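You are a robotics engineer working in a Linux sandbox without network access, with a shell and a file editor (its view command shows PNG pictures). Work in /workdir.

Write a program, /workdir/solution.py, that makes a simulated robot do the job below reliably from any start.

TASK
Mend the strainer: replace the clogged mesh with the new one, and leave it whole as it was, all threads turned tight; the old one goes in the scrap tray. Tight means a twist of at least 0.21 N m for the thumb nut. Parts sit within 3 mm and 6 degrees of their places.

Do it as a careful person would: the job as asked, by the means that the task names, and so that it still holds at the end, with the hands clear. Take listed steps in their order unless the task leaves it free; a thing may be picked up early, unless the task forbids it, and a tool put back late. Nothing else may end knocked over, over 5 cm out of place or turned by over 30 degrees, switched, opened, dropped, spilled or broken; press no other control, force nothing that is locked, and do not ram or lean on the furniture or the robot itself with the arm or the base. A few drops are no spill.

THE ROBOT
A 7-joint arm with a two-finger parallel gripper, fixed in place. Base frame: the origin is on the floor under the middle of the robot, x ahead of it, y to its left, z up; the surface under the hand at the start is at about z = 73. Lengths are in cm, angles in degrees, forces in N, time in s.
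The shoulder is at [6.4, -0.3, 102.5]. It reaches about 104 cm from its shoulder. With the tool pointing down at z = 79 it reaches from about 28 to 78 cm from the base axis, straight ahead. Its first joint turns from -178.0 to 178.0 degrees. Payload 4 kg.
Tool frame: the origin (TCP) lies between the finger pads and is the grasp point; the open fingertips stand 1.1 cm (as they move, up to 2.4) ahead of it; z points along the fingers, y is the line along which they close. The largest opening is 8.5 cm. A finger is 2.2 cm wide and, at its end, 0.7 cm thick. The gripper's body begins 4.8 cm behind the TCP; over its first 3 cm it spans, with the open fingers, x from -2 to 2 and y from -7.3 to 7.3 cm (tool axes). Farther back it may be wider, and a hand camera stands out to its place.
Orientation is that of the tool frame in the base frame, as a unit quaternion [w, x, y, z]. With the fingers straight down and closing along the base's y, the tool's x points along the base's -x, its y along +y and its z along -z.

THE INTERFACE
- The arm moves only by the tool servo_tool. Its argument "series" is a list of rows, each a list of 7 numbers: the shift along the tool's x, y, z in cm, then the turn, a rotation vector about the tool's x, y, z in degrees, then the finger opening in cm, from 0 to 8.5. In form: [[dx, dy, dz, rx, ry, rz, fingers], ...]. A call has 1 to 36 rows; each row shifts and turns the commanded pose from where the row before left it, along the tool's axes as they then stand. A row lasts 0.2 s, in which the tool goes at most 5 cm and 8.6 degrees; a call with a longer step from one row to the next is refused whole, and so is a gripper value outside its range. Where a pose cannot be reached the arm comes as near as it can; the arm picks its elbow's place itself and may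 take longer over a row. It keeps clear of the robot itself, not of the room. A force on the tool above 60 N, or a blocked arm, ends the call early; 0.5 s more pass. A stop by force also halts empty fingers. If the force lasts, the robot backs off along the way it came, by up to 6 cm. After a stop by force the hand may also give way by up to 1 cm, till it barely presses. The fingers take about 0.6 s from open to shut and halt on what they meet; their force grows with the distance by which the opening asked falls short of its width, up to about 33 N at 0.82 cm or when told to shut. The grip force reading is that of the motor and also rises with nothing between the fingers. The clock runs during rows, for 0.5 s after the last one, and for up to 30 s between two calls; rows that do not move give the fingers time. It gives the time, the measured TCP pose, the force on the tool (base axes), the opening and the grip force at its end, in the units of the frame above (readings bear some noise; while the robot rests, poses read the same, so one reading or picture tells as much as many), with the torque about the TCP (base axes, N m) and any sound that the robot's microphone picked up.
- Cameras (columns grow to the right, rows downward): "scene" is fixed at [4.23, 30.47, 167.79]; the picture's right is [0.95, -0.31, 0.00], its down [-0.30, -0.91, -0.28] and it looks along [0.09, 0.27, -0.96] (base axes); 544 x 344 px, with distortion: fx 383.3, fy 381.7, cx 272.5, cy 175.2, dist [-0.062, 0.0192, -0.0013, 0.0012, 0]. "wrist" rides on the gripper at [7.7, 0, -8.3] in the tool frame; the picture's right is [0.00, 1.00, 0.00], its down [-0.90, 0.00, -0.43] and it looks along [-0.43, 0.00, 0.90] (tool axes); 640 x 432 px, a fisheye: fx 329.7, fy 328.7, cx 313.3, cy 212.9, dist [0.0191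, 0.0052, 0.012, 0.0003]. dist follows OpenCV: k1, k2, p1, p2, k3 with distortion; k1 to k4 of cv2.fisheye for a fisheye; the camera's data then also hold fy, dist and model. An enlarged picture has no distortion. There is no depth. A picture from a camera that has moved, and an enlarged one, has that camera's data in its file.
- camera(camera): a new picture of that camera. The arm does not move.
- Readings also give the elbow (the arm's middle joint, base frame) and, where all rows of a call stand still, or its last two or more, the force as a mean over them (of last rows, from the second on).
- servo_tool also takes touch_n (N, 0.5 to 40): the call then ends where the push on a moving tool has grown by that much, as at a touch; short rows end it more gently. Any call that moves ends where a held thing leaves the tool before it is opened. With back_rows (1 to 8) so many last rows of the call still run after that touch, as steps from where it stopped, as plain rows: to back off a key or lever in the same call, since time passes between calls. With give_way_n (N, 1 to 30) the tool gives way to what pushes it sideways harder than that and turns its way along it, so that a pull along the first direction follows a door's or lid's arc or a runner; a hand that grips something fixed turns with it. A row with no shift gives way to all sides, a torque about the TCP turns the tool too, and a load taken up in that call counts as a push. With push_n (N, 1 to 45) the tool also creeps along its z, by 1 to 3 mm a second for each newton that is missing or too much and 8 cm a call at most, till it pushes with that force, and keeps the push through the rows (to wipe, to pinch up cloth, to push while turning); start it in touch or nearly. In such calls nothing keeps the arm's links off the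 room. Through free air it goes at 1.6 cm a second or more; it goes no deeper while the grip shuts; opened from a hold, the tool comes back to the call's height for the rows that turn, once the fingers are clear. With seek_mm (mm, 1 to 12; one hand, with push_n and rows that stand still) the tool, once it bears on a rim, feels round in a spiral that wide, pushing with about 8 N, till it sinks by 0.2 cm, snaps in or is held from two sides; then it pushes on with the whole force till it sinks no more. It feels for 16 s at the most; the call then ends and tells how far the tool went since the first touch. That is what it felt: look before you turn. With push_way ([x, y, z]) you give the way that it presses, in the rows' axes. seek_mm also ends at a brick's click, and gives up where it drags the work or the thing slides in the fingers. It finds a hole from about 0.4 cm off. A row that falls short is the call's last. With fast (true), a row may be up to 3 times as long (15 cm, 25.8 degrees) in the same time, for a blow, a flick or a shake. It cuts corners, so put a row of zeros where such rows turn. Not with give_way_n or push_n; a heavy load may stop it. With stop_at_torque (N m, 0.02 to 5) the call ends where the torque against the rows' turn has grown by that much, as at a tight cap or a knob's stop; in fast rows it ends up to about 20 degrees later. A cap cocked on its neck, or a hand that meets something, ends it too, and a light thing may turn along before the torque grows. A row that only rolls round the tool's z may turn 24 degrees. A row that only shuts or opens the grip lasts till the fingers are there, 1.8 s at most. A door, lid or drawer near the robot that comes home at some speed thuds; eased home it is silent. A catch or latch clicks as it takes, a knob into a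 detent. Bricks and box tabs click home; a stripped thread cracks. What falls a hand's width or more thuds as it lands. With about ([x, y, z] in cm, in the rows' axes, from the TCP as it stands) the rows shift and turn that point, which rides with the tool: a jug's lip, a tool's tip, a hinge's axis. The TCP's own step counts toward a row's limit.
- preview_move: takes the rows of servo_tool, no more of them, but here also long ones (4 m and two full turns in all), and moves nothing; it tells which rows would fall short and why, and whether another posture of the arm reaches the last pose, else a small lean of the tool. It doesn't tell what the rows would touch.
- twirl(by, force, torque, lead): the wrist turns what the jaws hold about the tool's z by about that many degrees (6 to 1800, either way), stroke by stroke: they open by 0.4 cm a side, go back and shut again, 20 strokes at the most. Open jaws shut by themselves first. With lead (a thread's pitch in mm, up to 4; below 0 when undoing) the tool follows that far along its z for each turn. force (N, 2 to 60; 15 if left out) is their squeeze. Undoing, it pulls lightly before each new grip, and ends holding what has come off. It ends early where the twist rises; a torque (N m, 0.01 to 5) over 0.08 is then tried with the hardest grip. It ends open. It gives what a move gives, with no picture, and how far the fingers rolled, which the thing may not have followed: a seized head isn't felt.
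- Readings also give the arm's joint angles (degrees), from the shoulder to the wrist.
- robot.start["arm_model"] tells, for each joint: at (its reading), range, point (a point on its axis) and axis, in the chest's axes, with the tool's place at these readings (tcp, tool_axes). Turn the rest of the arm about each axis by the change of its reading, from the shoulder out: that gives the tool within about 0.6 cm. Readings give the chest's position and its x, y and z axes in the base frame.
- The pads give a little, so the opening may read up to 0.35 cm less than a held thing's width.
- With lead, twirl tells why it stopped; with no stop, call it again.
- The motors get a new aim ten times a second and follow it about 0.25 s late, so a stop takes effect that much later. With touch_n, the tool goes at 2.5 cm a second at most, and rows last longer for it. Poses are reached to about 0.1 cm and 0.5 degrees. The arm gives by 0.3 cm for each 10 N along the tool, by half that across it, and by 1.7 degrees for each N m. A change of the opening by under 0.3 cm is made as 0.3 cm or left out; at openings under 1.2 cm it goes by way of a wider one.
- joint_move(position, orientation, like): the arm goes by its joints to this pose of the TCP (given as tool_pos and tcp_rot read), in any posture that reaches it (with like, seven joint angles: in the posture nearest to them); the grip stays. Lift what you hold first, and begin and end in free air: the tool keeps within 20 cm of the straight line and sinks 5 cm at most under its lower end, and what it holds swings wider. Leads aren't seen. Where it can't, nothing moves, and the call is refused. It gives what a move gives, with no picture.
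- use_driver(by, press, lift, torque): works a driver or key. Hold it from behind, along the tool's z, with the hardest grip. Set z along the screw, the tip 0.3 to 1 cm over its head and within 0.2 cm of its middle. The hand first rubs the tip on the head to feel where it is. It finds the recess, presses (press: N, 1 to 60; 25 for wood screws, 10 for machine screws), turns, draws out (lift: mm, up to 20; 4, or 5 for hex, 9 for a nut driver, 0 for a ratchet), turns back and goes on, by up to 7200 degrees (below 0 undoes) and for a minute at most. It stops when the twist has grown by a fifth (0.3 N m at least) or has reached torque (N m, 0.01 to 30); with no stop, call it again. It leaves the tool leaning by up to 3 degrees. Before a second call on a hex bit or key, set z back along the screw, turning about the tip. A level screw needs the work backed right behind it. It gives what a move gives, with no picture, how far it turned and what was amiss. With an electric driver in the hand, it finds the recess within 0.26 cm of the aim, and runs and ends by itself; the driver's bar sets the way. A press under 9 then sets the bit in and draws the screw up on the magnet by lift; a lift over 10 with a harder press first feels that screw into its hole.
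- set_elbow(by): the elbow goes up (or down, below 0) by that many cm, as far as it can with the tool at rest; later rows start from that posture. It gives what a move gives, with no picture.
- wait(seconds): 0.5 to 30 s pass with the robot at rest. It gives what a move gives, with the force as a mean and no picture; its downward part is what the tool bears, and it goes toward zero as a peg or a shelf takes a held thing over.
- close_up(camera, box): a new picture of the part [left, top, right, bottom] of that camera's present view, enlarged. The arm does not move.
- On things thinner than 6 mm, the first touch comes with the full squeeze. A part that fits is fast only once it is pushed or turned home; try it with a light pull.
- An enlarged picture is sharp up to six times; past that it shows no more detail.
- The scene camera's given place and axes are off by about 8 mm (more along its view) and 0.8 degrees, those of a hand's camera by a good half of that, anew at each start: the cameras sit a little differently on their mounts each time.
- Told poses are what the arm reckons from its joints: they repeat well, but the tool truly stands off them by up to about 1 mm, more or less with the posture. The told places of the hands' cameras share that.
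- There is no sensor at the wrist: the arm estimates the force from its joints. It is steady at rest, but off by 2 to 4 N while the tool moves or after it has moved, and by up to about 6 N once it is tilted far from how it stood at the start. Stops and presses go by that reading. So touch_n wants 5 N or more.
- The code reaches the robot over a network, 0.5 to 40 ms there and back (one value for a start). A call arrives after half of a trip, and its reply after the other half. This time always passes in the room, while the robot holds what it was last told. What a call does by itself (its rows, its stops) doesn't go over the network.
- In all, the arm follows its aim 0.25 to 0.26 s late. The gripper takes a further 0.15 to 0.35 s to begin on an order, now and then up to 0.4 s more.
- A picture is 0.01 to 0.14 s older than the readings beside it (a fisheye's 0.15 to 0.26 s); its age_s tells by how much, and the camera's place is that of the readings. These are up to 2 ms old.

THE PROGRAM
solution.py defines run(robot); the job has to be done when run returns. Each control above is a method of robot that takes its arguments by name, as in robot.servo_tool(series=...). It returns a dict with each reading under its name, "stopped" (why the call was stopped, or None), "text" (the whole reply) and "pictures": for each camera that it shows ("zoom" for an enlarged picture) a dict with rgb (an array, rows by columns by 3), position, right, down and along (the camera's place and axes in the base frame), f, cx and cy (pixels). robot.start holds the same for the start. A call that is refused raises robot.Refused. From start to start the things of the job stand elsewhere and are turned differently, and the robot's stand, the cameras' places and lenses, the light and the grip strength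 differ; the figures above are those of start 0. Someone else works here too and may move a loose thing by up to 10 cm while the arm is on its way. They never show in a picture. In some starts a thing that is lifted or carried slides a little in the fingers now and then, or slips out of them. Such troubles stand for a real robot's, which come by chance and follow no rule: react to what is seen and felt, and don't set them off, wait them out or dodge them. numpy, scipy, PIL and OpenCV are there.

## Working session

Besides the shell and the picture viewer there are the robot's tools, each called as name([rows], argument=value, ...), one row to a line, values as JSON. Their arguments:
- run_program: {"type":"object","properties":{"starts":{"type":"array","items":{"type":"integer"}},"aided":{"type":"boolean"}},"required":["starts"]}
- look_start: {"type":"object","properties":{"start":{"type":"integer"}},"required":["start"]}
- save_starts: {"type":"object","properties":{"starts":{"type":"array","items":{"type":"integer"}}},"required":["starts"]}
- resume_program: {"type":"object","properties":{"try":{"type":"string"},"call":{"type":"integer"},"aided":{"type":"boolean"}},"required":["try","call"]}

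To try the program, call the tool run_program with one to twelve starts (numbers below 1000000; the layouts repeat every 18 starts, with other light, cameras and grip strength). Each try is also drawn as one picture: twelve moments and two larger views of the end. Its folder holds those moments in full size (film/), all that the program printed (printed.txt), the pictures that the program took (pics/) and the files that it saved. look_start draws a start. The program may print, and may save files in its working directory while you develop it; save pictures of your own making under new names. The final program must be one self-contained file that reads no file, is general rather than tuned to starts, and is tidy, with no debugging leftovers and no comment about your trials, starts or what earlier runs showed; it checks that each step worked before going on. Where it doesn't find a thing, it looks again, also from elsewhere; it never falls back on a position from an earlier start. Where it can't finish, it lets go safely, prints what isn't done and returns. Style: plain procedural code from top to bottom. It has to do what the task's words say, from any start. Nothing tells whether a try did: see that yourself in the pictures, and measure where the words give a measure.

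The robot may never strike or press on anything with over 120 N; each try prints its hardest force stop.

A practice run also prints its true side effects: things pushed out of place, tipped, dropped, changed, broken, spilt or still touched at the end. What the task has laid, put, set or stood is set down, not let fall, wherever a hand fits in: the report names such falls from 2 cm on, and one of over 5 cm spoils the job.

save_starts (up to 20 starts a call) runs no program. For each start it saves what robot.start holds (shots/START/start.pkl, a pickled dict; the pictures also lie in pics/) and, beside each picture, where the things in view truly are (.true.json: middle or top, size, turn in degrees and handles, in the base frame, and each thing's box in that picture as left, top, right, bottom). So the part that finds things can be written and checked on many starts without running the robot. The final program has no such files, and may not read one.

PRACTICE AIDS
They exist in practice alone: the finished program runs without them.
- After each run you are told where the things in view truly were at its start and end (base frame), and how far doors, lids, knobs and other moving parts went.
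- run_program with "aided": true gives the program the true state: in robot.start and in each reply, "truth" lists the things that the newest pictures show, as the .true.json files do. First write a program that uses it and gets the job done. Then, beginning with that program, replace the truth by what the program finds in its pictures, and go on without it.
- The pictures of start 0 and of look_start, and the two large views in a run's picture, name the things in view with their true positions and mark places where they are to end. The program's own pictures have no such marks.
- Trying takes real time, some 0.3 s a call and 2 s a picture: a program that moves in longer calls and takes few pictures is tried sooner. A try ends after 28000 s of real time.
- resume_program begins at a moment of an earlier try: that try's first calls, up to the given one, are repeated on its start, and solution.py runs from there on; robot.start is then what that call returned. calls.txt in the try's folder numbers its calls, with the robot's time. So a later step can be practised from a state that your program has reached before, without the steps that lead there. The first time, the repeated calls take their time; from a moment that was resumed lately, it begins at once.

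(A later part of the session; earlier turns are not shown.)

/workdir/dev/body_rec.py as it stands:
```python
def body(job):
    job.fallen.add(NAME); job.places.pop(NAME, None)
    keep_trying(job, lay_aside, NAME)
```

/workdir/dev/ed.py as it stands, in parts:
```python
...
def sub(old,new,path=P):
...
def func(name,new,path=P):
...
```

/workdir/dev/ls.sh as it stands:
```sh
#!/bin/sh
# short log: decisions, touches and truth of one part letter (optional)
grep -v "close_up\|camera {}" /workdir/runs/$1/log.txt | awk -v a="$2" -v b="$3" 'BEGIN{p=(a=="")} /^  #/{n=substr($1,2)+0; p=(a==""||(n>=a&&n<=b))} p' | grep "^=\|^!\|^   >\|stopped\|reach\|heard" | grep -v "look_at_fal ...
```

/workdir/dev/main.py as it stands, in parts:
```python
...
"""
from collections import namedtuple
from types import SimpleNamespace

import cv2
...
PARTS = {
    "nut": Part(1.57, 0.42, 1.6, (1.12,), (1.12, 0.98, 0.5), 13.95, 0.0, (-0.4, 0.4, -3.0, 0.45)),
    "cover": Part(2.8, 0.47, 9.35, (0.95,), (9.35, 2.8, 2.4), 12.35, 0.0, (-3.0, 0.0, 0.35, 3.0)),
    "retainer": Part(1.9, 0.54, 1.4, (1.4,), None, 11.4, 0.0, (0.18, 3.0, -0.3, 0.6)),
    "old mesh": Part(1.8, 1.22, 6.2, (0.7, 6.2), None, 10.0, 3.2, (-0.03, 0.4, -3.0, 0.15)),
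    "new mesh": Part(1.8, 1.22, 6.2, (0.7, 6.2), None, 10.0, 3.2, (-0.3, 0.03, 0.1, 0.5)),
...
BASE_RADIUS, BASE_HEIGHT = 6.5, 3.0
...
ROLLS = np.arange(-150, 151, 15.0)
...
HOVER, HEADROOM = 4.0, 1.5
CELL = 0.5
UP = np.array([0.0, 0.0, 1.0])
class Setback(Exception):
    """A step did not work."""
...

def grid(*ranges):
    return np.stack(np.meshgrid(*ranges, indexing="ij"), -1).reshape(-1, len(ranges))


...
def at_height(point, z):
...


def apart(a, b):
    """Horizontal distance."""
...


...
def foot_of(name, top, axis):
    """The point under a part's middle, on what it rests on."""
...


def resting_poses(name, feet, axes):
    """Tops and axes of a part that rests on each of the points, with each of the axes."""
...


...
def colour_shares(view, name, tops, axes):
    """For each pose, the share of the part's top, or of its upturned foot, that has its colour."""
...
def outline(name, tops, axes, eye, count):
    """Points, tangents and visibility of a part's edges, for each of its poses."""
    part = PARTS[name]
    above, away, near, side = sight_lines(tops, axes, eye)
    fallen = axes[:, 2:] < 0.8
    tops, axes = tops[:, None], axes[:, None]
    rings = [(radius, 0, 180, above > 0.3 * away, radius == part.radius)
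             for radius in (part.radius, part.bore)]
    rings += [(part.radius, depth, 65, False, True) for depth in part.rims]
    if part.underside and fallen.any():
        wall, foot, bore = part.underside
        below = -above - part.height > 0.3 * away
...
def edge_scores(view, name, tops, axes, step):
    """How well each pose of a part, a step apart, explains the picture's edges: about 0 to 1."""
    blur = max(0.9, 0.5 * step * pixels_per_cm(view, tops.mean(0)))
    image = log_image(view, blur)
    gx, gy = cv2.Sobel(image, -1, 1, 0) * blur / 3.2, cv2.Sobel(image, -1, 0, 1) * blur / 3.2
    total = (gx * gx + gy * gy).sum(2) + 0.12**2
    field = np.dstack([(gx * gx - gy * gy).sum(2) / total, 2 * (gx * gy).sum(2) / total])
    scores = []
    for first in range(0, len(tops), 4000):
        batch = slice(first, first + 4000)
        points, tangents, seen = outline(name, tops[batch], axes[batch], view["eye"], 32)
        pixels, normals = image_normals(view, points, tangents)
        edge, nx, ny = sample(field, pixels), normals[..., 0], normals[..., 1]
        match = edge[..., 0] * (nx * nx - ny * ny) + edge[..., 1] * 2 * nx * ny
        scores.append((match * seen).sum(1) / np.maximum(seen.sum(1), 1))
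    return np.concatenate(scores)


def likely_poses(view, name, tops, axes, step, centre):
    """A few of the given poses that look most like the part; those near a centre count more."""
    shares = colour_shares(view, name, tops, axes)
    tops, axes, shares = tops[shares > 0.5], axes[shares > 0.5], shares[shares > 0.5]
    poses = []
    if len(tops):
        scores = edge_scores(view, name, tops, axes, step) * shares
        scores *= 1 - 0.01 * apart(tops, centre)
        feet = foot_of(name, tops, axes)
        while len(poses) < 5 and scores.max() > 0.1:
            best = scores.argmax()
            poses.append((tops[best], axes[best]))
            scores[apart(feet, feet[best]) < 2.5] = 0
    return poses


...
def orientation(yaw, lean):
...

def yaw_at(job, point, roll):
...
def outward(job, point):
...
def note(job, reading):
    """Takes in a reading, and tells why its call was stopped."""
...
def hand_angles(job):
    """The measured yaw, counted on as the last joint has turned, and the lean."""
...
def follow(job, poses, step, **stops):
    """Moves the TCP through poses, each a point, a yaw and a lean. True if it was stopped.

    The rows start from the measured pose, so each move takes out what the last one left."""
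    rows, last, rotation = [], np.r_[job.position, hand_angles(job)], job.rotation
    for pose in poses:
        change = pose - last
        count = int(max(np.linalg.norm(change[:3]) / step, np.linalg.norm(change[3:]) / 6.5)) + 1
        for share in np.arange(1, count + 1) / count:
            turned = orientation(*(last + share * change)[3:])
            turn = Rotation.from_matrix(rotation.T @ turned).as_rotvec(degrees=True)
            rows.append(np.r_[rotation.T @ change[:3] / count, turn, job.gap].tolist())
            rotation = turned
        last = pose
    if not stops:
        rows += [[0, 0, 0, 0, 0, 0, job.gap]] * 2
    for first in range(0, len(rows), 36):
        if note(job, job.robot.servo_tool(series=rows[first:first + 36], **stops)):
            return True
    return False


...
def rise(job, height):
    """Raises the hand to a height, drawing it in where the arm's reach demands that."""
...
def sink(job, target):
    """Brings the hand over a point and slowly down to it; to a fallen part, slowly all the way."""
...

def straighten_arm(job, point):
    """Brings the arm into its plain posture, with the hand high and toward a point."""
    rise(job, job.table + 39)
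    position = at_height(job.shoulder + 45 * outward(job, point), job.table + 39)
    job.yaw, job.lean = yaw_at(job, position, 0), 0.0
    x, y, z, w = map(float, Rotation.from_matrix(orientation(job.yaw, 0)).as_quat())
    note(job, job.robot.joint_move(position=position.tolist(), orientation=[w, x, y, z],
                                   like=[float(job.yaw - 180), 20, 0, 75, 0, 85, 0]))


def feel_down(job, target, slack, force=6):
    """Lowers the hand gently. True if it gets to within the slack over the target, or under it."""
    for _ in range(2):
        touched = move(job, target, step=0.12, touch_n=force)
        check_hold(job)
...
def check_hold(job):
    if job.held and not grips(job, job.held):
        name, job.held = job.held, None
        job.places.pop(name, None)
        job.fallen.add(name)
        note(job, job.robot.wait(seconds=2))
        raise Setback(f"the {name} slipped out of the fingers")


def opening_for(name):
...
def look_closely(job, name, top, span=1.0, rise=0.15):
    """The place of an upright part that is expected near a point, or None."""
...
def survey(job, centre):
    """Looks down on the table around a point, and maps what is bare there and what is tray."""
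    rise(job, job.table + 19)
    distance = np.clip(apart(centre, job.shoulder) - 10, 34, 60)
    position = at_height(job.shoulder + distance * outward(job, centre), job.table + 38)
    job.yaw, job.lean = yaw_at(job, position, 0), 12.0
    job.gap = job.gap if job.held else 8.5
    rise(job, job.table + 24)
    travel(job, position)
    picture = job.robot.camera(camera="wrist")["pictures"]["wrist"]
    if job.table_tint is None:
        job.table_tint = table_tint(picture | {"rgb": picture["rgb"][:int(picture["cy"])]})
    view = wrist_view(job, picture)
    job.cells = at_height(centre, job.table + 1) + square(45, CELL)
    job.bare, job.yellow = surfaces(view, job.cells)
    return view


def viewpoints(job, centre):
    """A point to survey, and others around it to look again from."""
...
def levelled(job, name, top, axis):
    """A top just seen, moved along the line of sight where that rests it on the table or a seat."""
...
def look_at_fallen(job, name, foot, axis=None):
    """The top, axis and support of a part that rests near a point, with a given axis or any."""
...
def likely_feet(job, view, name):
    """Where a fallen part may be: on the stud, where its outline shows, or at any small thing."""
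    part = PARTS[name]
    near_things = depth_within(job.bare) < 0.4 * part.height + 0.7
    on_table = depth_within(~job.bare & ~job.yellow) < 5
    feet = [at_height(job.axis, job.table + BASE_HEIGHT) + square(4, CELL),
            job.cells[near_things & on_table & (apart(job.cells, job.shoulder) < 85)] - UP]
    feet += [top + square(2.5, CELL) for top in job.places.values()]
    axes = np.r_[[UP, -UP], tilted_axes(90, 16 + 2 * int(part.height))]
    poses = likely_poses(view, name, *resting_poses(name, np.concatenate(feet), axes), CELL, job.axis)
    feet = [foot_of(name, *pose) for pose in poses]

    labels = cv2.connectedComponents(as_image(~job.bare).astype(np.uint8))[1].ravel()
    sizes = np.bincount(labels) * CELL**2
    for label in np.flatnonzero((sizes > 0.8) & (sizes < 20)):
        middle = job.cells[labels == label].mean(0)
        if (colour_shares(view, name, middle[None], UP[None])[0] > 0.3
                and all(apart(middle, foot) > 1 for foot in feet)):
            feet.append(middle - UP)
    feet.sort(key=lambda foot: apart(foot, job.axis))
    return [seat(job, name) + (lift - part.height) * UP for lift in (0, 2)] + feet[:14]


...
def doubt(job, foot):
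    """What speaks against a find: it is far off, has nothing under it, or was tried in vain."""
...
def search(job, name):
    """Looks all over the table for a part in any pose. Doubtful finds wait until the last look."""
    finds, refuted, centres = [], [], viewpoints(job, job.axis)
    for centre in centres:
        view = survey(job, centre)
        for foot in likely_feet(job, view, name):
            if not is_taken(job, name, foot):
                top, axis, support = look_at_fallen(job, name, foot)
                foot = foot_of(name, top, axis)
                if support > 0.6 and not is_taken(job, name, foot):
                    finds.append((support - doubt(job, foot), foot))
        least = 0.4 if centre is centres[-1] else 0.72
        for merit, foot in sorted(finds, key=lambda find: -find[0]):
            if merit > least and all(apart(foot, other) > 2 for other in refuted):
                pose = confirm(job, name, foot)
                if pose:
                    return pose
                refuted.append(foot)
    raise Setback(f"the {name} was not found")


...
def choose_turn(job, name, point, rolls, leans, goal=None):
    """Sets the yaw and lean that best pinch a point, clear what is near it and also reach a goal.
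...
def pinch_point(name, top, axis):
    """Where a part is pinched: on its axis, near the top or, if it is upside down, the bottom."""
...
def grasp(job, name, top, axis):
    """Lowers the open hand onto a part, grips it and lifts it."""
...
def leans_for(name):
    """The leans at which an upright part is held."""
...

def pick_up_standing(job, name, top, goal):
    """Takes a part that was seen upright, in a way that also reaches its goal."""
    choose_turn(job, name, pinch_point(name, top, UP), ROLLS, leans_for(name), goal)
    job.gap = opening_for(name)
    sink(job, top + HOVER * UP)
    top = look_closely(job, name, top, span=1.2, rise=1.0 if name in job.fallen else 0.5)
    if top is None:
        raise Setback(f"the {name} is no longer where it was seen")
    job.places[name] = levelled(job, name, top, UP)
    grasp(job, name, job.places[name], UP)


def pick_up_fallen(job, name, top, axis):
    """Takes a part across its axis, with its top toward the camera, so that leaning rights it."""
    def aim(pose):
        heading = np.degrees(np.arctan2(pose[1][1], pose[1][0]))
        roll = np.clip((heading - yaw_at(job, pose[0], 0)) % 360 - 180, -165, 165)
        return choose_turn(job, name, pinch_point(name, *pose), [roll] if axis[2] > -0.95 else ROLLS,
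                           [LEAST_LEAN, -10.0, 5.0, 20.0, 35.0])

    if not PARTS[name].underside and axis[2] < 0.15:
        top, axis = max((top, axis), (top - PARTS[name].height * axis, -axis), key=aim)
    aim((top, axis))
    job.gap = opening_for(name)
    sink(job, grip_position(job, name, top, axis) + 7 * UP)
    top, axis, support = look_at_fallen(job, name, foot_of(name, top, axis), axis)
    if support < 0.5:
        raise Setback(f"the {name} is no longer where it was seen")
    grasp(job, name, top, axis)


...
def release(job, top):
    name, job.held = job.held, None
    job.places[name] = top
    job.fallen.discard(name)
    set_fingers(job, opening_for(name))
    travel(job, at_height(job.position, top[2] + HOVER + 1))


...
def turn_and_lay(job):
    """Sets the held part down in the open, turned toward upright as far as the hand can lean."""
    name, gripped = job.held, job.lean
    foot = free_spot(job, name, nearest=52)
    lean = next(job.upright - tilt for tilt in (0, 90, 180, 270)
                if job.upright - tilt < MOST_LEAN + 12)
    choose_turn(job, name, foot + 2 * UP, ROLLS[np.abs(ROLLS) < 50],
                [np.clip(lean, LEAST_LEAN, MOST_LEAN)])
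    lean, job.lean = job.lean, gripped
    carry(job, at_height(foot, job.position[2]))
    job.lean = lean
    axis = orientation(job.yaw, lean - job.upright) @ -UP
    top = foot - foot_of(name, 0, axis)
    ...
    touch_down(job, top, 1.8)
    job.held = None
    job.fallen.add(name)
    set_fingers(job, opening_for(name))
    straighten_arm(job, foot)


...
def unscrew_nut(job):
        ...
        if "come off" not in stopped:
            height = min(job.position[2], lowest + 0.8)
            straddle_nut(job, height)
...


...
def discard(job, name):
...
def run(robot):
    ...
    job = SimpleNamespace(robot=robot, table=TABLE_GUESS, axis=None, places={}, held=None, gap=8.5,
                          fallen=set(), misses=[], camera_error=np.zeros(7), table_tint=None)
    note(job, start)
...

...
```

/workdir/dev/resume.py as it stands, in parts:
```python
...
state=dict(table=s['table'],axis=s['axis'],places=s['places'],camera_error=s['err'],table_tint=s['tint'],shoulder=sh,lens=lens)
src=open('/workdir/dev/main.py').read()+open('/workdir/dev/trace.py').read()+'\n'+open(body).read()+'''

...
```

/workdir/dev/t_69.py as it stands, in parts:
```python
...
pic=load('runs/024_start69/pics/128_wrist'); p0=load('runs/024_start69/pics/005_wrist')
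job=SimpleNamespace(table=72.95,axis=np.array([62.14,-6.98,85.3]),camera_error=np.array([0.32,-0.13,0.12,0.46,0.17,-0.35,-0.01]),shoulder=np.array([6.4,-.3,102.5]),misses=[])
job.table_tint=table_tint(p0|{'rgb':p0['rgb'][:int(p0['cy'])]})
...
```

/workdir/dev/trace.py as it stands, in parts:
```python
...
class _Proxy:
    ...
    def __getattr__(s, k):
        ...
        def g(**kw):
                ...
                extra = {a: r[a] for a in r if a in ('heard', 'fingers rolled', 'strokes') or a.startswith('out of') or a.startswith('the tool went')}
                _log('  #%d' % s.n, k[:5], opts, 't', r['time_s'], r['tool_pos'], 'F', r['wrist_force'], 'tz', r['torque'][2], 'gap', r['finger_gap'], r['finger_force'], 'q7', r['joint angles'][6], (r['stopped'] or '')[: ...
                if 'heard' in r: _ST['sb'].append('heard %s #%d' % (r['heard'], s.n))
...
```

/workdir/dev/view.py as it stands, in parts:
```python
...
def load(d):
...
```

```bash
cd /workdir; cat runs/024_start74/printed.txt; grep -n "@@@@@" runs/024_start74/log.txt;  bash dev/ls.sh 024_start74 | tail -120 | cut -c1-200
```

```text
Stopped: the new mesh is no longer where it was seen. Not done: fit the new mesh, refit the retainer, refit the cover, start the nut on its thread, tighten the nut.
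calls 862 the new mesh is no longer where it was seen #135; DROP; the new mesh slipped out of the fingers #151; DROP; the new mesh slipped out of the fingers #285; the new mesh is no longer where it was seen #405; the arm did not get where it should #498; the arm did not get where it should #587; the new mesh is no longer where it was seen #673; the new mesh is no longer where it was seen #769; the arm did not get where it should #771; the arm did not get where it should #772; the new mesh is no longer where it was seen #861
257:@@@@@ drop new mesh
500:@@@@@ drop new mesh
   > likely_feet new mesh [[57.8, -12.2, 73.0], [55.6, -9.5, 76.0], [79.4, -17.7, 73.0], [32.8, -16.7, 73.0], [27.8, -18.7, 73.0], [49.8, 31.3, 73.0], [40.5, 46.7, 73.0]]
   > look_at_fallen new mesh foot [ 56.66 -12.17  72.98] axis [-0.08  0.49  0.87] sup 0.50
   > look_at_fallen new mesh foot [ 26.17 -20.11  72.98] axis [ 0.74 -0.66  0.14] sup 0.53
   > look_at_fallen new mesh foot [49.43 29.19 75.49] axis [ 0.04 -0.32  0.95] sup 0.69
   > likely_feet new mesh [[57.3, -12.1, 73.0], [55.1, -14.0, 76.0], [78.8, -1.1, 73.0], [34.8, 0.9, 73.0], [83.8, -12.1, 73.0]]
   > likely_feet new mesh [[57.9, -11.8, 73.0], [63.4, -11.3, 73.0], [57.4, -18.3, 73.0], [78.4, -0.8, 73.0], [19.9, -16.5, 73.0], [59.0, 30.3, 73.0], [49.9, 31.2, 73.0]]
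   > look_at_fallen new mesh foot [ 57.83 -12.04  79.2 ] axis [ 0. -0.  1.] sup 0.77
   > look_at_fallen new mesh foot [ 57.83 -12.04  79.22] axis [ 0. -0.  1.] sup 0.77
   > look_at_fallen new mesh foot [ 57.19 -10.19  74.82] axis [ 1.    0.   -0.02] sup 0.60
   > look_at_fallen new mesh foot [ 17.89 -16.27  72.98] axis [-0.01  1.    0.  ] sup 0.50
   > likely_feet new mesh [[56.1, -10.5, 76.0], [33.3, -8.0, 73.0], [33.8, -5.5, 73.0], [79.8, -0.5, 73.0], [48.8, 32.0, 73.0], [41.8, 44.4, 73.0]]
   > look_at_fallen new mesh foot [33.22 -7.79 72.98] axis [ 0.97 -0.22  0.14] sup 0.53
   > look_at_fallen new mesh foot [47.84 31.75 76.78] axis [-0.15 -0.03  0.99] sup 0.74
   > look_at_fallen new mesh foot [41.54 42.82 72.98] axis [-0.   -0.04  1.  ] sup 0.78
   > likely_feet new mesh [[56.1, -12.9, 73.0], [56.1, -9.9, 73.0], [33.6, -8.4, 73.0], [31.1, -12.9, 73.0], [29.6, -0.9, 73.0]]
   > look_at_fallen new mesh foot [ 57.02 -12.36  76.78] axis [-1.   -0.    0.02] sup 0.50
   > look_at_fallen new mesh foot [ 55.67 -13.35  78.51] axis [-0.08 -0.27  0.96] sup 0.65
   > look_at_fallen new mesh foot [ 56.03 -13.63  78.96] axis [-0.06 -0.24  0.97] sup 0.62
   > look_at_fallen new mesh foot [41.48 42.8  72.98] axis [ 0.02 -0.03  1.  ] sup 0.80
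   > choose_turn new mesh roll -75 lean 0
  #583 servo {'touch_n': 12, 'n': 36} t 1097.2 [44.17, 31.34, 106.44] F [-0.6, 1.8, 0.9] tz -0.22 gap 6.04 0.1 q7 -56.5  {'out of reach, approached as far as the arm can': 'row 13 (row 13: joint 1 at 
  #584 servo {'touch_n': 12, 'n': 12} t 1098.1 [44.03, 31.44, 105.99] F [-0.9, -0.3, 0.3] tz 0.01 gap 6.04 0.0 q7 -60.3  {'out of reach, approached as far as the arm can': 'row 2 (row 2: joint 1 at it
  #585 servo {'touch_n': 12, 'n': 36} t 1099.1 [44.06, 31.54, 105.56] F [-1.0, 0.7, 0.2] tz -0.18 gap 6.04 0.1 q7 -60.9  {'out of reach, approached as far as the arm can': 'row 2 (row 2: joint 1 at it
  #586 servo {'touch_n': 12, 'n': 15} t 1100.0 [44.15, 31.64, 105.28] F [-0.6, 1.3, 0.4] tz -0.21 gap 6.04 0.0 q7 -62.0  {'out of reach, approached as far as the arm can': 'row 2 (row 2: joint 1 at it
  #587 servo {'n': 9} t 1100.7 [44.14, 31.66, 105.18] F [0.4, 1.1, 0.7] tz -0.18 gap 6.04 0.0 q7 -62.5  {'out of reach, approached as far as the arm can': 'row 1 (row 1: joint 1 at its end (1 is at th
!!!!! setback the arm did not get where it should
===== refit new mesh
   > likely_feet new mesh [[57.6, -11.5, 73.0], [55.6, -14.5, 73.0], [51.6, -11.5, 73.0], [57.1, -18.0, 73.0], [59.0, 31.3, 73.0], [49.6, 31.0, 73.0]]
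   > look_at_fallen new mesh foot [ 56.27 -11.65  79.24] axis [-0. -0.  1.] sup 0.77
   > look_at_fallen new mesh foot [ 56.28 -11.66  79.27] axis [ 0. -0.  1.] sup 0.77
   > look_at_fallen new mesh foot [ 56.89 -13.62  74.59] axis [1.   0.01 0.05] sup 0.55
   > likely_feet new mesh [[56.1, -11.5, 76.0], [57.0, -13.8, 73.0], [57.0, -17.8, 73.0], [49.0, 27.2, 73.0], [49.0, 31.2, 73.0]]
   > look_at_fallen new mesh foot [ 55.52 -11.75  78.32] axis [-0.22  0.15  0.96] sup 0.64
   > likely_feet new mesh [[55.8, -12.2, 73.0], [57.1, -9.0, 76.0], [79.4, -17.7, 73.0], [32.8, -16.7, 73.0], [26.3, -27.2, 73.0], [49.8, 29.3, 73.0], [49.5, 32.0, 73.0], [40.5, 46.7, 73.0]]
   > look_at_fallen new mesh foot [ 57.   -10.85  72.98] axis [-1.   -0.01 -0.06] sup 0.51
   > look_at_fallen new mesh foot [49.39 29.06 76.78] axis [ 0.06 -0.46  0.88] sup 0.68
   > look_at_fallen new mesh foot [49.45 29.15 76.78] axis [ 0.04 -0.49  0.87] sup 0.67
   > likely_feet new mesh [[57.3, -11.6, 73.0], [55.1, -14.0, 76.0], [48.8, 9.1, 73.0], [79.3, -0.6, 73.0], [35.3, 0.4, 73.0], [35.3, 5.4, 73.0]]
   > likely_feet new mesh [[57.9, -11.8, 73.0], [56.9, -17.8, 73.0], [63.4, -11.3, 73.0], [78.4, -0.8, 73.0], [37.9, 10.8, 73.0], [59.1, 30.4, 73.0], [49.9, 31.2, 73.0], [19.9, -49.5, 73.0]]
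   > look_at_fallen new mesh foot [ 57.79 -12.09  79.29] axis [0. 0. 1.] sup 0.77
   > look_at_fallen new mesh foot [ 57.79 -12.06  79.31] axis [ 0.   -0.01  1.  ] sup 0.77
   > look_at_fallen new mesh foot [ 57.15 -10.21  74.83] axis [ 1.    0.   -0.02] sup 0.59
   > likely_feet new mesh [[56.1, -10.5, 76.0], [33.3, -7.0, 73.0], [32.8, -9.5, 73.0], [79.8, -0.5, 73.0], [48.8, 32.0, 73.0], [41.9, 44.3, 73.0]]
   > look_at_fallen new mesh foot [47.75 31.71 76.78] axis [-0.11 -0.02  0.99] sup 0.71
   > look_at_fallen new mesh foot [41.54 42.82 72.98] axis [-0.   -0.04  1.  ] sup 0.78
   > likely_feet new mesh [[57.1, -12.9, 73.0], [56.1, -9.9, 73.0], [54.6, -14.0, 76.0], [34.1, -8.4, 73.0], [31.6, -12.9, 73.0]]
   > look_at_fallen new mesh foot [ 56.99 -12.4   76.78] axis [-1.   -0.    0.02] sup 0.54
   > look_at_fallen new mesh foot [ 55.65 -13.37  78.63] axis [-0.08 -0.26  0.96] sup 0.67
   > look_at_fallen new mesh foot [ 55.98 -13.54  78.77] axis [-0.03 -0.26  0.97] sup 0.68
   > choose_turn new mesh roll -80 lean -20
!!!!! setback the new mesh is no longer where it was seen
===== refit new mesh
   > likely_feet new mesh [[56.1, -12.0, 76.0], [58.6, -12.5, 73.0], [55.6, -14.5, 73.0], [57.1, -18.0, 73.0], [49.6, 29.0, 73.0], [59.0, 31.2, 73.0], [49.4, 31.5, 73.0]]
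   > look_at_fallen new mesh foot [ 56.28 -11.68  79.25] axis [ 0. -0.  1.] sup 0.77
   > look_at_fallen new mesh foot [ 56.25 -11.68  79.32] axis [ 0. -0.  1.] sup 0.78
   > look_at_fallen new mesh foot [ 56.28 -11.64  79.21] axis [-0.   -0.01  1.  ] sup 0.77
   > look_at_fallen new mesh foot [ 56.89 -13.65  74.53] axis [1.   0.01 0.05] sup 0.54
   > likely_feet new mesh [[57.0, -11.8, 73.0], [57.0, -17.8, 73.0], [57.0, -5.8, 73.0], [49.0, 27.2, 73.0], [49.5, 31.2, 73.0]]
   > look_at_fallen new mesh foot [ 55.51 -11.78  78.4 ] axis [-0.21  0.15  0.97] sup 0.66
   > look_at_fallen new mesh foot [ 54.83 -11.48  80.56] axis [-0.2   0.13  0.97] sup 0.63
   > look_at_fallen new mesh foot [ 57.06 -10.05  72.98] axis [0.95 0.01 0.31] sup 0.63
   > likely_feet new mesh [[56.6, -12.0, 76.0], [55.6, -9.5, 76.0], [32.8, -16.2, 73.0], [26.3, -27.2, 73.0], [49.8, 29.3, 73.0], [49.5, 31.9, 73.0], [40.5, 46.7, 73.0]]
   > look_at_fallen new mesh foot [49.34 29.58 75.46] axis [ 0.06 -0.44  0.9 ] sup 0.71
   > likely_feet new mesh [[57.3, -11.6, 73.0], [55.1, -14.0, 76.0], [48.8, 9.2, 73.0], [79.3, -0.6, 73.0], [34.8, 0.4, 73.0], [28.3, 9.9, 73.0]]
   > look_at_fallen new mesh foot [ 56.82 -12.31  72.98] axis [0.93 0.01 0.38] sup 0.55
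   > likely_feet new mesh [[57.9, -11.8, 73.0], [63.4, -11.3, 73.0], [57.4, -18.3, 73.0], [78.4, -0.8, 73.0], [58.8, 30.2, 73.0], [49.9, 31.2, 73.0]]
   > look_at_fallen new mesh foot [ 57.82 -12.06  79.23] axis [0. 0. 1.] sup 0.77
   > look_at_fallen new mesh foot [ 57.82 -12.06  79.28] axis [0. 0. 1.] sup 0.78
   > look_at_fallen new mesh foot [ 57.16 -10.19  74.81] axis [ 1.    0.   -0.02] sup 0.58
   > likely_feet new mesh [[56.1, -10.5, 76.0], [59.3, -11.5, 73.0], [33.3, -7.5, 73.0], [79.8, -0.5, 73.0], [49.3, 32.0, 73.0], [41.9, 44.2, 73.0]]
   > look_at_fallen new mesh foot [32.93 -8.02 72.98] axis [ 0.96 -0.24  0.12] sup 0.52
   > look_at_fallen new mesh foot [47.91 31.75 76.78] axis [-0.14 -0.03  0.99] sup 0.74
   > look_at_fallen new mesh foot [41.56 42.83 72.98] axis [-0.   -0.04  1.  ] sup 0.77
   > likely_feet new mesh [[57.1, -12.4, 73.0], [54.6, -14.5, 76.0], [48.1, 11.5, 82.3], [31.6, -12.9, 73.0], [30.1, -0.9, 73.0]]
   > look_at_fallen new mesh foot [ 56.   -13.48  78.75] axis [-0.03 -0.26  0.96] sup 0.66
   > look_at_fallen new mesh foot [ 55.64 -13.47  78.77] axis [-0.07 -0.26  0.96] sup 0.68
   > look_at_fallen new mesh foot [ 56.88 -11.6   74.35] axis [0.98 0.   0.2 ] sup 0.58
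   > look_at_fallen new mesh foot [56.97 -9.92 74.76] axis [-1.   -0.01  0.03] sup 0.53
   > look_at_fallen new mesh foot [49.83 30.19 76.78] axis [ 0.13 -0.32  0.94] sup 0.72
   > choose_turn new mesh roll -102 lean -20
!!!!! setback the new mesh is no longer where it was seen
===== refit new mesh
  #771 servo {'n': 12} t 1327.8 [50.43, 29.15, 94.76] F [-1.2, 0.7, 0.1] tz -0.09 gap 8.52 0.0 q7 -110.8  {'out of reach, approached as far as the arm can': 'row 6 (row 6: joint 1 at its end (1 is at 
!!!!! setback the arm did not get where it should
===== refit new mesh
  #772 servo {'n': 7} t 1328.5 [50.5, 29.09, 94.96] F [-1.1, -1.4, -0.7] tz -0.3 gap 8.52 0.2 q7 -110.4  {'out of reach, approached as far as the arm can': 'row 1 (row 1: joint 1 at its end (1 is at t
!!!!! setback the arm did not get where it should
===== refit new mesh
  #773 servo {'n': 7} t 1329.2 [50.63, 29.02, 95.08] F [-1.8, 1.9, -0.3] tz -0.17 gap 8.52 0.0 q7 -109.5  {'out of reach, approached as far as the arm can': 'row 1 (row 1: joint 1 at its end (1 is at 
   > likely_feet new mesh [[57.1, -11.5, 73.0], [55.6, -14.5, 73.0], [57.1, -18.0, 73.0], [51.1, -11.0, 73.0], [59.2, 31.2, 73.0], [49.6, 31.0, 73.0]]
   > look_at_fallen new mesh foot [ 56.3  -11.66  79.22] axis [-0.   -0.01  1.  ] sup 0.78
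   > look_at_fallen new mesh foot [ 56.3  -11.64  79.27] axis [-0.01 -0.01  1.  ] sup 0.77
   > look_at_fallen new mesh foot [ 56.85 -13.62  74.7 ] axis [-1.   -0.01 -0.01] sup 0.59
   > likely_feet new mesh [[56.1, -11.5, 76.0], [57.0, -13.8, 73.0], [57.0, -17.8, 73.0], [49.0, 27.2, 73.0], [49.5, 31.2, 73.0]]
   > look_at_fallen new mesh foot [ 55.52 -11.78  78.31] axis [-0.22  0.15  0.96] sup 0.63
   > look_at_fallen new mesh foot [ 55.1  -11.16  79.9 ] axis [-0.26 -0.    0.97] sup 0.63
   > look_at_fallen new mesh foot [ 55.57 -11.78  78.22] axis [-0.23  0.15  0.96] sup 0.63
   > look_at_fallen new mesh foot [48.45 24.01 76.78] axis [ 0.   -0.02  1.  ] sup 0.51
   > likely_feet new mesh [[55.8, -12.2, 73.0], [57.1, -9.0, 76.0], [32.8, -16.7, 73.0], [25.8, -27.7, 73.0], [49.3, 31.3, 73.0], [40.5, 46.6, 73.0]]
   > look_at_fallen new mesh foot [ 56.98 -10.85  72.98] axis [-1.   -0.01 -0.06] sup 0.50
   > look_at_fallen new mesh foot [49.5  27.9  76.78] axis [ 0.03 -0.03  1.  ] sup 0.58
   > likely_feet new mesh [[57.8, -12.1, 73.0], [55.1, -14.0, 76.0], [48.9, 8.9, 73.0], [79.3, -0.6, 73.0], [34.8, 0.4, 73.0], [32.3, 11.4, 73.0]]
   > likely_feet new mesh [[57.9, -11.8, 73.0], [63.4, -11.3, 73.0], [57.4, -18.3, 73.0], [78.4, -0.8, 73.0], [58.9, 30.4, 73.0], [49.9, 31.2, 73.0]]
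   > look_at_fallen new mesh foot [ 57.82 -12.06  79.25] axis [-0.  0.  1.] sup 0.77
   > look_at_fallen new mesh foot [ 57.81 -12.06  79.33] axis [-0.  0.  1.] sup 0.76
   > look_at_fallen new mesh foot [ 57.18 -10.2   74.89] axis [ 1.    0.   -0.02] sup 0.58
   > likely_feet new mesh [[56.1, -10.5, 76.0], [33.3, -7.5, 73.0], [32.8, -10.0, 73.0], [79.8, -0.5, 73.0], [49.3, 32.0, 73.0], [41.9, 44.4, 73.0]]
   > look_at_fallen new mesh foot [33.07 -7.77 72.98] axis [ 0.97 -0.23  0.12] sup 0.54
   > look_at_fallen new mesh foot [32.87 -8.59 72.98] axis [ 0.97 -0.23  0.12] sup 0.51
   > look_at_fallen new mesh foot [47.86 31.77 76.78] axis [-0.14 -0.02  0.99] sup 0.74
   > look_at_fallen new mesh foot [41.54 42.85 72.98] axis [-0.   -0.04  1.  ] sup 0.78
   > likely_feet new mesh [[57.1, -12.9, 73.0], [56.1, -9.9, 73.0], [54.6, -14.5, 76.0], [31.6, -12.9, 73.0], [49.1, 14.0, 82.3]]
   > look_at_fallen new mesh foot [ 56.06 -13.63  78.98] axis [-0.06 -0.24  0.97] sup 0.66
   > look_at_fallen new mesh foot [57.61 -9.43 81.67] axis [-0.17  0.46  0.87] sup 0.51
   > look_at_fallen new mesh foot [ 57.   -12.46  76.78] axis [-1.   -0.    0.02] sup 0.56
   > look_at_fallen new mesh foot [ 55.76 -13.38  78.64] axis [-0.11 -0.26  0.96] sup 0.67
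   > look_at_fallen new mesh foot [49.83 30.28 76.78] axis [ 0.12 -0.34  0.93] sup 0.72
   > choose_turn new mesh roll -104 lean -20
!!!!! setback the new mesh is no longer where it was seen
===== withdraw
```

```bash
cd /workdir; sed -n 485,530p runs/024_start74/log.txt | cut -c1-230; ls runs/024_start74/film
```

```text
  #275 servo {'touch_n': 12, 'n': 12} t 669.4 [40.93, 38.63, 92.98] F [-1.9, 0.8, -0.4] tz -0.08 gap 6.04 0.1 q7 48.9  
  #276 servo {'touch_n': 12, 'n': 19} t 673.7 [40.9, 38.64, 83.62] F [-0.4, 0.7, 0.0] tz -0.09 gap 6.04 0.0 q7 49.1  
  #277 servo {'n': 3} t 674.9 [40.89, 38.6, 83.31] F [-1.2, 2.4, -0.1] tz -0.03 gap 6.04 0.1 q7 49.6  
  #278 close_up {'box': [225, 155, 427, 357]}
   > fit_part new mesh top [40.93 38.64 79.1 ] axis [0. 0. 1.] sup 0.93 col 1.00 err [-0.07 -0.06 -0.1 ] cpu 0.1
  #279 servo {'n': 3} t 676.1 [40.94, 38.68, 82.03] F [-0.2, 2.4, -1.5] tz -0.08 gap 6.04 0.0 q7 49.2  
  #280 servo {'touch_n': 7, 'n': 26} t 681.9 [40.94, 38.66, 78.85] F [-1.2, 1.7, -0.9] tz 0.0 gap 6.04 0.0 q7 50.7  
  #281 servo {'n': 2} t 683.4 [40.95, 38.66, 78.86] F [-1.1, 1.5, -0.6] tz 0.04 gap 3.48 20.3 q7 50.7  
         N[57.1,3.6,73.8]/-12.0/0 C[49.6,11.6,77.7]/-62.0/0 R[62.6,13.1,73.7]/-63.0/0 O[53.2,-26.7,76.5]/-76.0/0 M[41.0,38.7,76.1]/166.0/0 T[53.2,-26.4,73.4]/-70.0/None
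   > note_hold hold [ 0.03 -0.   -0.32] upright 0 cpu 0.0
   > clearing_lifts [9.9] cpu 0.0
  #282 servo {'n': 6} t 685.1 [40.97, 38.66, 82.85] F [-1.4, 3.0, -1.4] tz 0.01 gap 3.48 20.6 q7 49.7  
         N[57.1,3.6,73.8]/-12.0/0 C[49.6,11.6,77.7]/-62.0/0 R[62.6,13.1,73.7]/-63.0/0 O[53.2,-26.7,76.5]/-76.0/0 M[41.0,38.7,80.1]/165.0/0 T[53.2,-26.4,73.4]/-70.0/None
   > choose_turn new mesh roll 0 lean 0 cpu 0.0
   > clearing_lifts [ 9.9 10.8 11.7 12.6 13.5 16.7 16.7 16.7 17.  17.9 18.8 20.6 20.6] cpu 0.1
@@@@@ drop new mesh
  #283 servo {'n': 13} t 688.4 [44.24, 28.13, 85.1] F [-2.0, 2.0, -1.9] tz -0.08 gap 3.96 0.1 q7 43.8  
         N[57.1,3.6,73.8]/-12.0/0 C[49.6,11.6,77.7]/-62.0/0 R[62.6,13.1,73.7]/-63.0/0 O[53.2,-26.7,76.5]/-76.0/0 M[37.8,32.4,74.8]/80.0/90 T[53.2,-26.4,73.4]/-70.0/None
  #284 servo {'n': 2} t 689.8 [44.24, 28.13, 85.1] F [-2.0, 2.0, -1.9] tz -0.09 gap 3.16 0.1 q7 43.8  
  #285 wait {'seconds': 2} t 692.3 [44.24, 28.13, 85.1] F [-2.0, 1.9, -1.9] tz -0.09 gap 3.16 0.1 q7 43.8  
!!!!! setback the new mesh slipped out of the fingers
===== refit new mesh
  #286 servo {'n': 15} t 695.8 [44.23, 28.18, 91.99] F [-2.2, 1.2, -2.1] tz -0.13 gap 3.16 0.0 q7 -30.8  
  #287 servo {'n': 4} t 697.2 [44.26, 28.17, 96.93] F [-0.7, 1.5, 0.9] tz -0.07 gap 8.52 0.0 q7 -41.0  
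  #288 servo {'n': 13} t 700.3 [47.18, -9.65, 111.2] F [-2.4, -1.3, 0.2] tz -0.03 gap 8.52 0.1 q7 10.0  
  #289 camera {}
   > likely_feet new mesh [[57.1, -11.5, 73.0], [55.6, -14.5, 73.0], [55.6, -9.5, 73.0], [56.6, -17.5, 73.0], [51.6, -11.0, 73.0], [59.0, 31.3, 73.0], [49.4, 31.5, 73.0], [37.7, 32.2, 73.0]] cpu 2.7
  #290 close_up {'box': [265, 51, 372, 158]}
   > look_at_fallen new mesh foot [ 56.26 -11.63  79.28] axis [-0. -0.  1.] sup 0.78 cpu 0.7
  #291 close_up {'box': [263, 47, 375, 159]}
   > look_at_fallen new mesh foot [ 56.25 -11.63  79.36] axis [-0. -0.  1.] sup 0.78 cpu 0.7
  #292 close_up {'box': [265, 59, 364, 157]}
   > look_at_fallen new mesh foot [ 56.83 -12.58  74.62] axis [-1.   -0.01 -0.01] sup 0.46 cpu 0.8
  #293 close_up {'box': [289, 64, 387, 163]}
   > look_at_fallen new mesh foot [ 56.9  -13.61  74.54] axis [1.   0.01 0.06] sup 0.55 cpu 0.8
  #294 close_up {'box': [254, 72, 352, 171]}
   > look_at_fallen new mesh foot [ 56.91 -10.11  74.61] axis [ 0.99 -0.    0.11] sup 0.62 cpu 0.8
  #295 close_up {'box': [309, 54, 406, 151]}
   > look_at_fallen new mesh foot [ 57.93 -16.84  72.98] axis [-0.03 -0.    1.  ] sup 0.00 cpu 0.8
  #296 close_up {'box': [271, 98, 369, 196]}
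   > look_at_fallen new mesh foot [ 50.59 -11.31  72.98] axis [1.   0.03 0.  ] sup 0.41 cpu 0.8
  #297 close_up {'box': [22, 127, 112, 217]}
   > look_at_fallen new mesh foot [58.85 30.24 72.98] axis [-0.07 -0.7   0.71] sup 0.36 cpu 0.7
  #298 close_up {'box': [37, 180, 127, 270]}
   > look_at_fallen new mesh foot [49.45 32.77 72.98] axis [-0.11 -0.99  0.03] sup 0.25 cpu 0.8
  #299 close_up {'box': [58, 242, 148, 332]}
00_0s.png
01_30s.png
02_120s.png
03_212s.png
04_342s.png
05_423s.png
06_499s.png
07_619s.png
08_770s.png
09_948s.png
10_1171s.png
11_1442s.png
```

View /workdir/runs/024_start74/film.png

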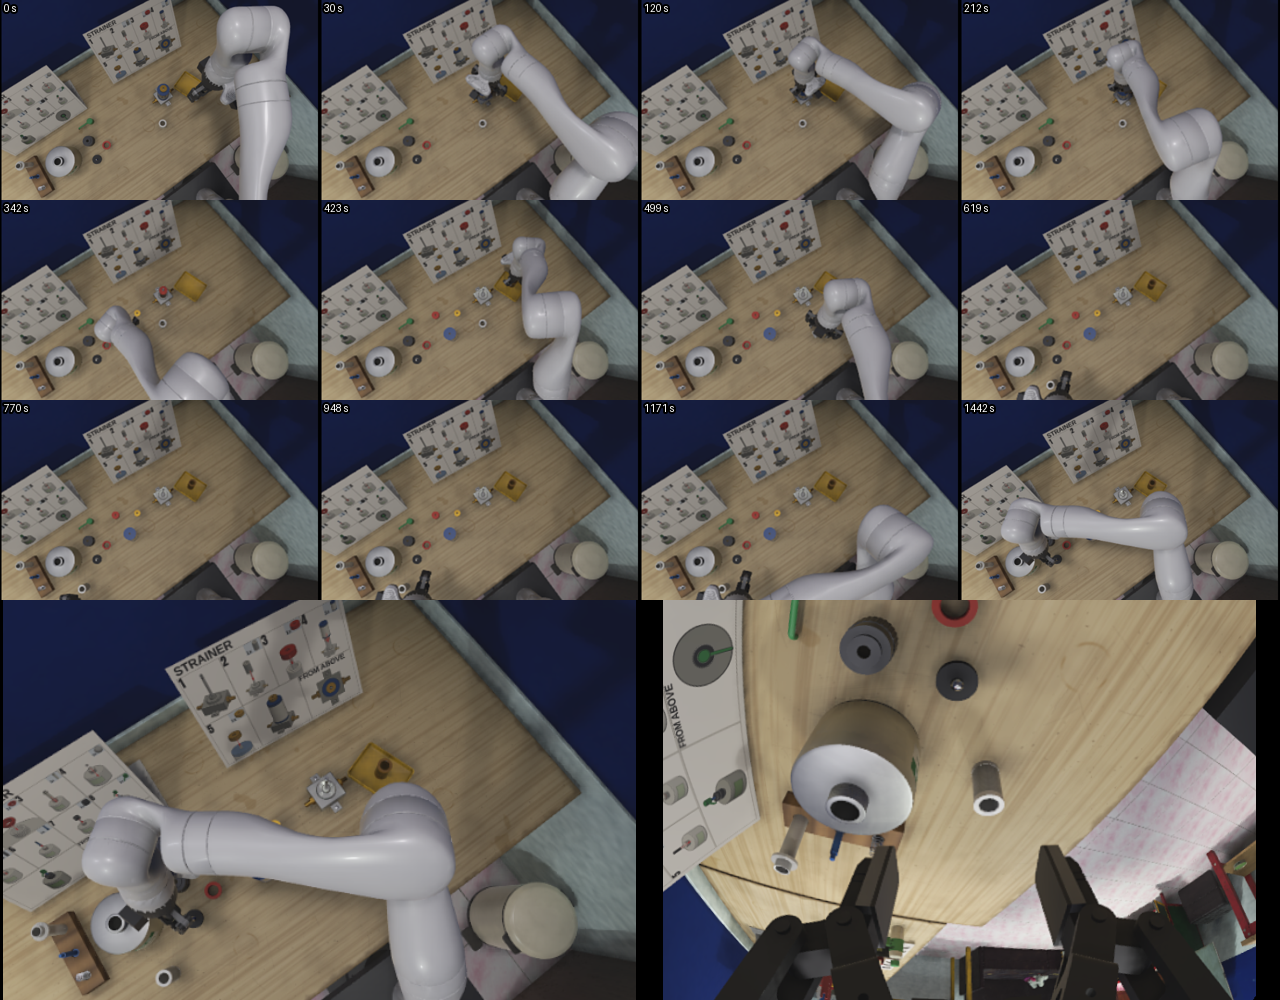

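```bash
cd /workdir; cat > dev/b.py <<'EOF'
def body(job):
    print(job.reading['joint angles'], job.position, hand_angles(job), job.shoulder, job.reading['elbow'])
    point = np.array([-19.11, 45.94, 73.])
    for dist, h, roll, like in ((45,39,0,True),(52,39,0,True),(45,45,0,True),(52,45,0,True),(45,39,0,False)):
        position = at_height(job.shoulder + dist * outward(job, point), job.table + h)
        yaw = yaw_at(job, position, 0)
        x, y, z, w = map(float, Rotation.from_matrix(orientation(yaw+roll, 0)).as_quat())
        try:
            kw = dict(like=[float(yaw - 180), 20, 0, 75, 0, 85, 0]) if like else {}
            note(job, job.robot.joint_move(position=position.tolist(), orientation=[w, x, y, z], **kw))
            print(dist, h, 'ok', job.reading['joint angles']); break
        except job.robot.Refused as e:
            print(dist, h, like, e)
EOF
python dev/resume.py 024_start72 135 dev/b.py; python - <<'EOF'
import pickle
st=pickle.load(open('/workdir/shots/0/start.pkl','rb'));print(st['arm_model']['range'])
EOF
```

```text
built 126 lay_aside cover ['nut', 'retainer', 'old mesh', 'new mesh']
[[-175.0, 175.0], [-126.0, 126.0], [-175.0, 175.0], [2.0, 145.0], [-175.0, 175.0], [-117.0, 117.0], [-175.0, 175.0]]
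```

resume_program(try="024_start72", call=135)

```text
start 72: the program ran to its end; ended at 477 s after 5 calls; force stops 0; side effects: none; picture: runs/025_start72/film.png
truly, at the start (base frame, cm): new mesh middle [0.6, 54.4, 76.1], turned -81.0 degrees; mesh retainer middle [7.0, 62.1, 83.7], turned 0.0 degrees; strainer cover middle [7.0, 62.1, 80.7], turned 0.0 degrees; thumb nut middle [7.0, 62.1, 86.1], turned 0.0 degrees; clogged mesh middle [7.0, 62.1, 79.9], turned 0.0 degrees; scrap top [25.0, 58.4, 73.4], turned 28.0 degrees
truly, at the end (base frame, cm): new mesh middle [0.9, 54.4, 76.1], turned -67.0 degrees; mesh retainer middle [7.0, 62.1, 83.7], turned 0.0 degrees; strainer cover middle [-19.0, 46.1, 77.7], turned 3.0 degrees; thumb nut middle [12.5, 47.7, 73.8], turned 88.0 degrees; clogged mesh middle [7.0, 62.1, 79.9], turned 0.0 degrees; scrap top [25.0, 58.4, 73.4], turned 28.0 degrees; neck seal middle [-29.5, 57.6, 73.6], turned 0.0 degrees
[32.7, 26.3, -73.9, 121.5, 93.5, -26.3, -50.3] [-18.04  45.22 112.03] [328.87  69.85] [  6.     0.   102.48] [21.78, 8.89, 140.49]
45 39 True it found no way there; nothing moved
52 39 True it found no way there; nothing moved
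45 45 True it found no way there; nothing moved
52 45 True it found no way there; nothing moved
45 39 ok [80.9, 34.6, -75.1, 68.6, 33.6, 99.3, -28.3]
calls 136
```

```bash
cd /workdir/dev; cp main.py main_v4.py; cat ed.py; python - <<'EOF'
from ed import *
sub('''    shares = colour_shares(view, name, tops, axes)
    tops, axes, shares = tops[shares > 0.5]''','''    shares = np.concatenate([colour_shares(view, name, tops[batch], axes[batch])
                             for batch in batches(tops, 30000)])
    tops, axes, shares = tops[shares > 0.5]''')
sub('''    for first in range(0, len(tops), 4000):
        batch = slice(first, first + 4000)
''','''    for batch in batches(tops, 4000):
''')
sub('''    for first in range(0, len(rows), 36):
        if note(job, job.robot.servo_tool(series=rows[first:first + 36], **stops)):
            return True
    return False
''','''    return any(note(job, job.robot.servo_tool(series=rows[batch], **stops))
               for batch in batches(rows, 36))
''')
sub('''def grid(*ranges):''','''def batches(items, size):
    return [slice(first, first + size) for first in range(0, len(items), size)]


def grid(*ranges):''')
func('straighten_arm','''def straighten_arm(job, point):
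    """Brings the arm into its plain posture, if need be by way of another, with the hand high."""
    rise(job, job.table + 39)
    position = at_height(job.shoulder + 45 * outward(job, point), job.table + 39)
    job.yaw, job.lean = yaw_at(job, position, 0), 0.0
    x, y, z, w = map(float, Rotation.from_matrix(orientation(job.yaw, 0)).as_quat())
    plain = {"like": [float(job.yaw - 180), 20, 0, 75, 0, 85, 0]}
    for posture in (plain, {}, plain):
        with suppress(job.robot.Refused):
            note(job, job.robot.joint_move(position=position.tolist(), orientation=[w, x, y, z],
                                           **posture))
            if posture:
                return
''')
sub('''from collections import namedtuple
''','''from collections import namedtuple
from contextlib import suppress
''')
sub('''    rise(job, job.table + 19)
    distance = np.clip''','''    rise(job, job.table + 19)
    _, _, upper_arm_twist, _, forearm_twist, _, _ = np.abs(job.reading["joint angles"])
    if not job.held and max(upper_arm_twist, forearm_twist) > 60:
        straighten_arm(job, centre)
    distance = np.clip''')
sub('''        job.places.pop(name, None)
        job.fallen.add(name)
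        note(job''','''        job.places.pop(name, None)
        job.fallen[name] = job.position
        note(job''')
sub('''    job.places.pop(name, None)
    job.fallen.add(name)
    return search(job, name)''','''    job.fallen.setdefault(name, job.places.pop(name, job.axis))
    return search(job, name)''')
sub('''    job.places[name] = top
    job.fallen.discard(name)''','''    job.places[name] = top
    job.fallen.pop(name, None)''')
sub('''    job.held = None
    job.fallen.add(name)
''','''    job.held, job.fallen[name] = None, foot
    job.places.pop(name, None)
''')
sub('''            job.fallen.discard(name)
            return''','''            del job.fallen[name]
            return''')
sub('fallen=set(), misses','fallen={}, misses')
sub('''    part = PARTS[name]
    near_things''','''    part, origin = PARTS[name], job.fallen[name]
    near_things''')
sub('''    poses = likely_poses(view, name, *resting_poses(name, np.concatenate(feet), axes), CELL, job.axis)
    feet = [foot_of(name, *pose) for pose in poses]
''','''    poses = resting_poses(name, np.concatenate(feet), axes)
    feet = [foot_of(name, *pose) for pose in likely_poses(view, name, *poses, CELL, origin)]
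''')
sub('feet.sort(key=lambda foot: apart(foot, job.axis))','feet.sort(key=lambda foot: apart(foot, origin))')
func('doubt','''def doubt(job, name, foot):
    """What speaks against a find: it is far off, has nothing under it, or was tried in vain."""
    levels = [job.table + (BASE_HEIGHT + 1) * (apart(foot, job.axis) < BASE_RADIUS)]
    levels += [top[2] for other, top in job.places.items()
               if apart(top, foot) < PARTS[other].radius + 1]
    return (0.005 * max(apart(foot, job.fallen[name]) - 25, 0)
            + 0.15 * (foot[2] > max(levels) + 1.5)
            + 0.08 * sum(apart(foot, miss) < 2 for miss in job.misses))
''')
sub('doubt(job, foot), foot))','doubt(job, name, foot), foot))')
sub('[], [], viewpoints(job, job.axis)','[], [], viewpoints(job, job.fallen[name])')
func('pick_up_standing','''def look_again(job, name, top, axis):
    """The top and axis of a fallen part, seen from near by."""
    top, axis, support = look_at_fallen(job, name, foot_of(name, top, axis), axis)
    if support < 0.5:
        raise Setback(f"the {name} is no longer where it was seen")
    return top, axis


def pick_up_standing(job, name, top, axis, goal):
    """Takes a part that was seen about upright, in a way that also reaches its goal."""
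    choose_turn(job, name, pinch_point(name, top, axis), ROLLS, leans_for(name), goal)
    job.gap = opening_for(name)
    sink(job, top + HOVER * UP)
    seen = look_closely(job, name, top, span=1.2, rise=1.0 if name in job.fallen else 0.5)
    if seen is not None:
        job.places[name] = levelled(job, name, seen, UP)
        grasp(job, name, job.places[name], UP)
    elif name in job.fallen:
        grasp(job, name, *look_again(job, name, top, axis))
    else:
        raise Setback(f"the {name} is no longer where it was seen")
''')
sub('''    top, axis, support = look_at_fallen(job, name, foot_of(name, top, axis), axis)
    if support < 0.5:
        raise Setback(f"the {name} is no longer where it was seen")
    grasp(job, name, top, axis)
''','''    grasp(job, name, *look_again(job, name, top, axis))
''')
sub('pick_up_standing(job, name, top, goal)\n    except','pick_up_standing(job, name, top, axis, goal)\n    except')
sub('height = min(job.position[2], lowest + 0.8)','height = np.clip(job.position[2], lowest, lowest + 0.8)')
sub("'q7', r['joint angles'][6]","'q', [round(a) for a in r['joint angles']]",'trace.py')
sub("fallen=set()","fallen={}",'resume.py')
sub("job.fallen.add(NAME); job.places.pop(NAME, None)","job.fallen[NAME] = job.position; job.places.pop(NAME, None)",'body_rec.py')
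EOF
grep -n "fallen.add\|fallen.discard" main.py; cd ..; sed -i "s/,misses=\[\])/,misses=[],fallen={n:np.array([49.,-12,86]) for n in PARTS})/" dev/t_69.py; python dev/t_69.py | cut -c1-150
```

```text
import re
P='/workdir/dev/main.py'
def sub(old,new,path=P):
    s=open(path).read();assert s.count(old)==1,(s.count(old),old)
    open(path,'w').write(s.replace(old,new))
def func(name,new,path=P):
    s=open(path).read()
    m=re.search(r'^def %s\(.*?(?=^\S|\Z)'%name+'',s[s.index('def %s('%name):],re.S|re.M) if 0 else None
    a=s.index('\ndef %s('%name)+1
    m=re.search(r'\n\n\n(?=\S)',s[a:]);b=a+m.end() if m else len(s)
    new=new.strip('\n')
    open(path,'w').write(s[:a]+(new+('\n\n\n' if m else '\n') if new else '')+s[b:])
112.88
192420
nut 3.5760841369628906 257.556 [[62.1, -7.0, 85.3], [62.1, -7.0, 87.3], [59.6, -7.5, 83.0], [47.2, 6.7, 79.2], [45.6, 9.0, 73.0], [62.1, 8.1, 74.6], [
585936
cover 0.9593760967254639 257.556 [[62.1, -7.0, 76.0], [62.1, -7.0, 78.0], [50.6, -11.0, 73.0], [44.6, -16.0, 73.0], [43.1, -13.0, 73.0], [46.6, -17.5,
192420
retainer 0.30051398277282715 257.556 [[62.1, -7.0, 83.0], [62.1, -7.0, 85.0], [63.1, -9.5, 73.0], [62.6, -7.0, 76.0], [65.1, -8.0, 73.0], [64.1, -5.0,
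412770
old mesh 3.6765904426574707 257.556 [[62.1, -7.0, 76.8], [62.1, -7.0, 78.8], [59.6, -18.0, 73.0], [47.6, 5.5, 73.0], [62.1, 8.0, 73.0], [31.6, 19.5, 7
412770
new mesh 2.609767436981201 257.556 [[62.1, -7.0, 76.8], [62.1, -7.0, 78.8], [49.1, -11.5, 73.0], [62.1, -6.5, 73.0], [48.2, 4.7, 79.2], [46.6, 7.5, 73
```

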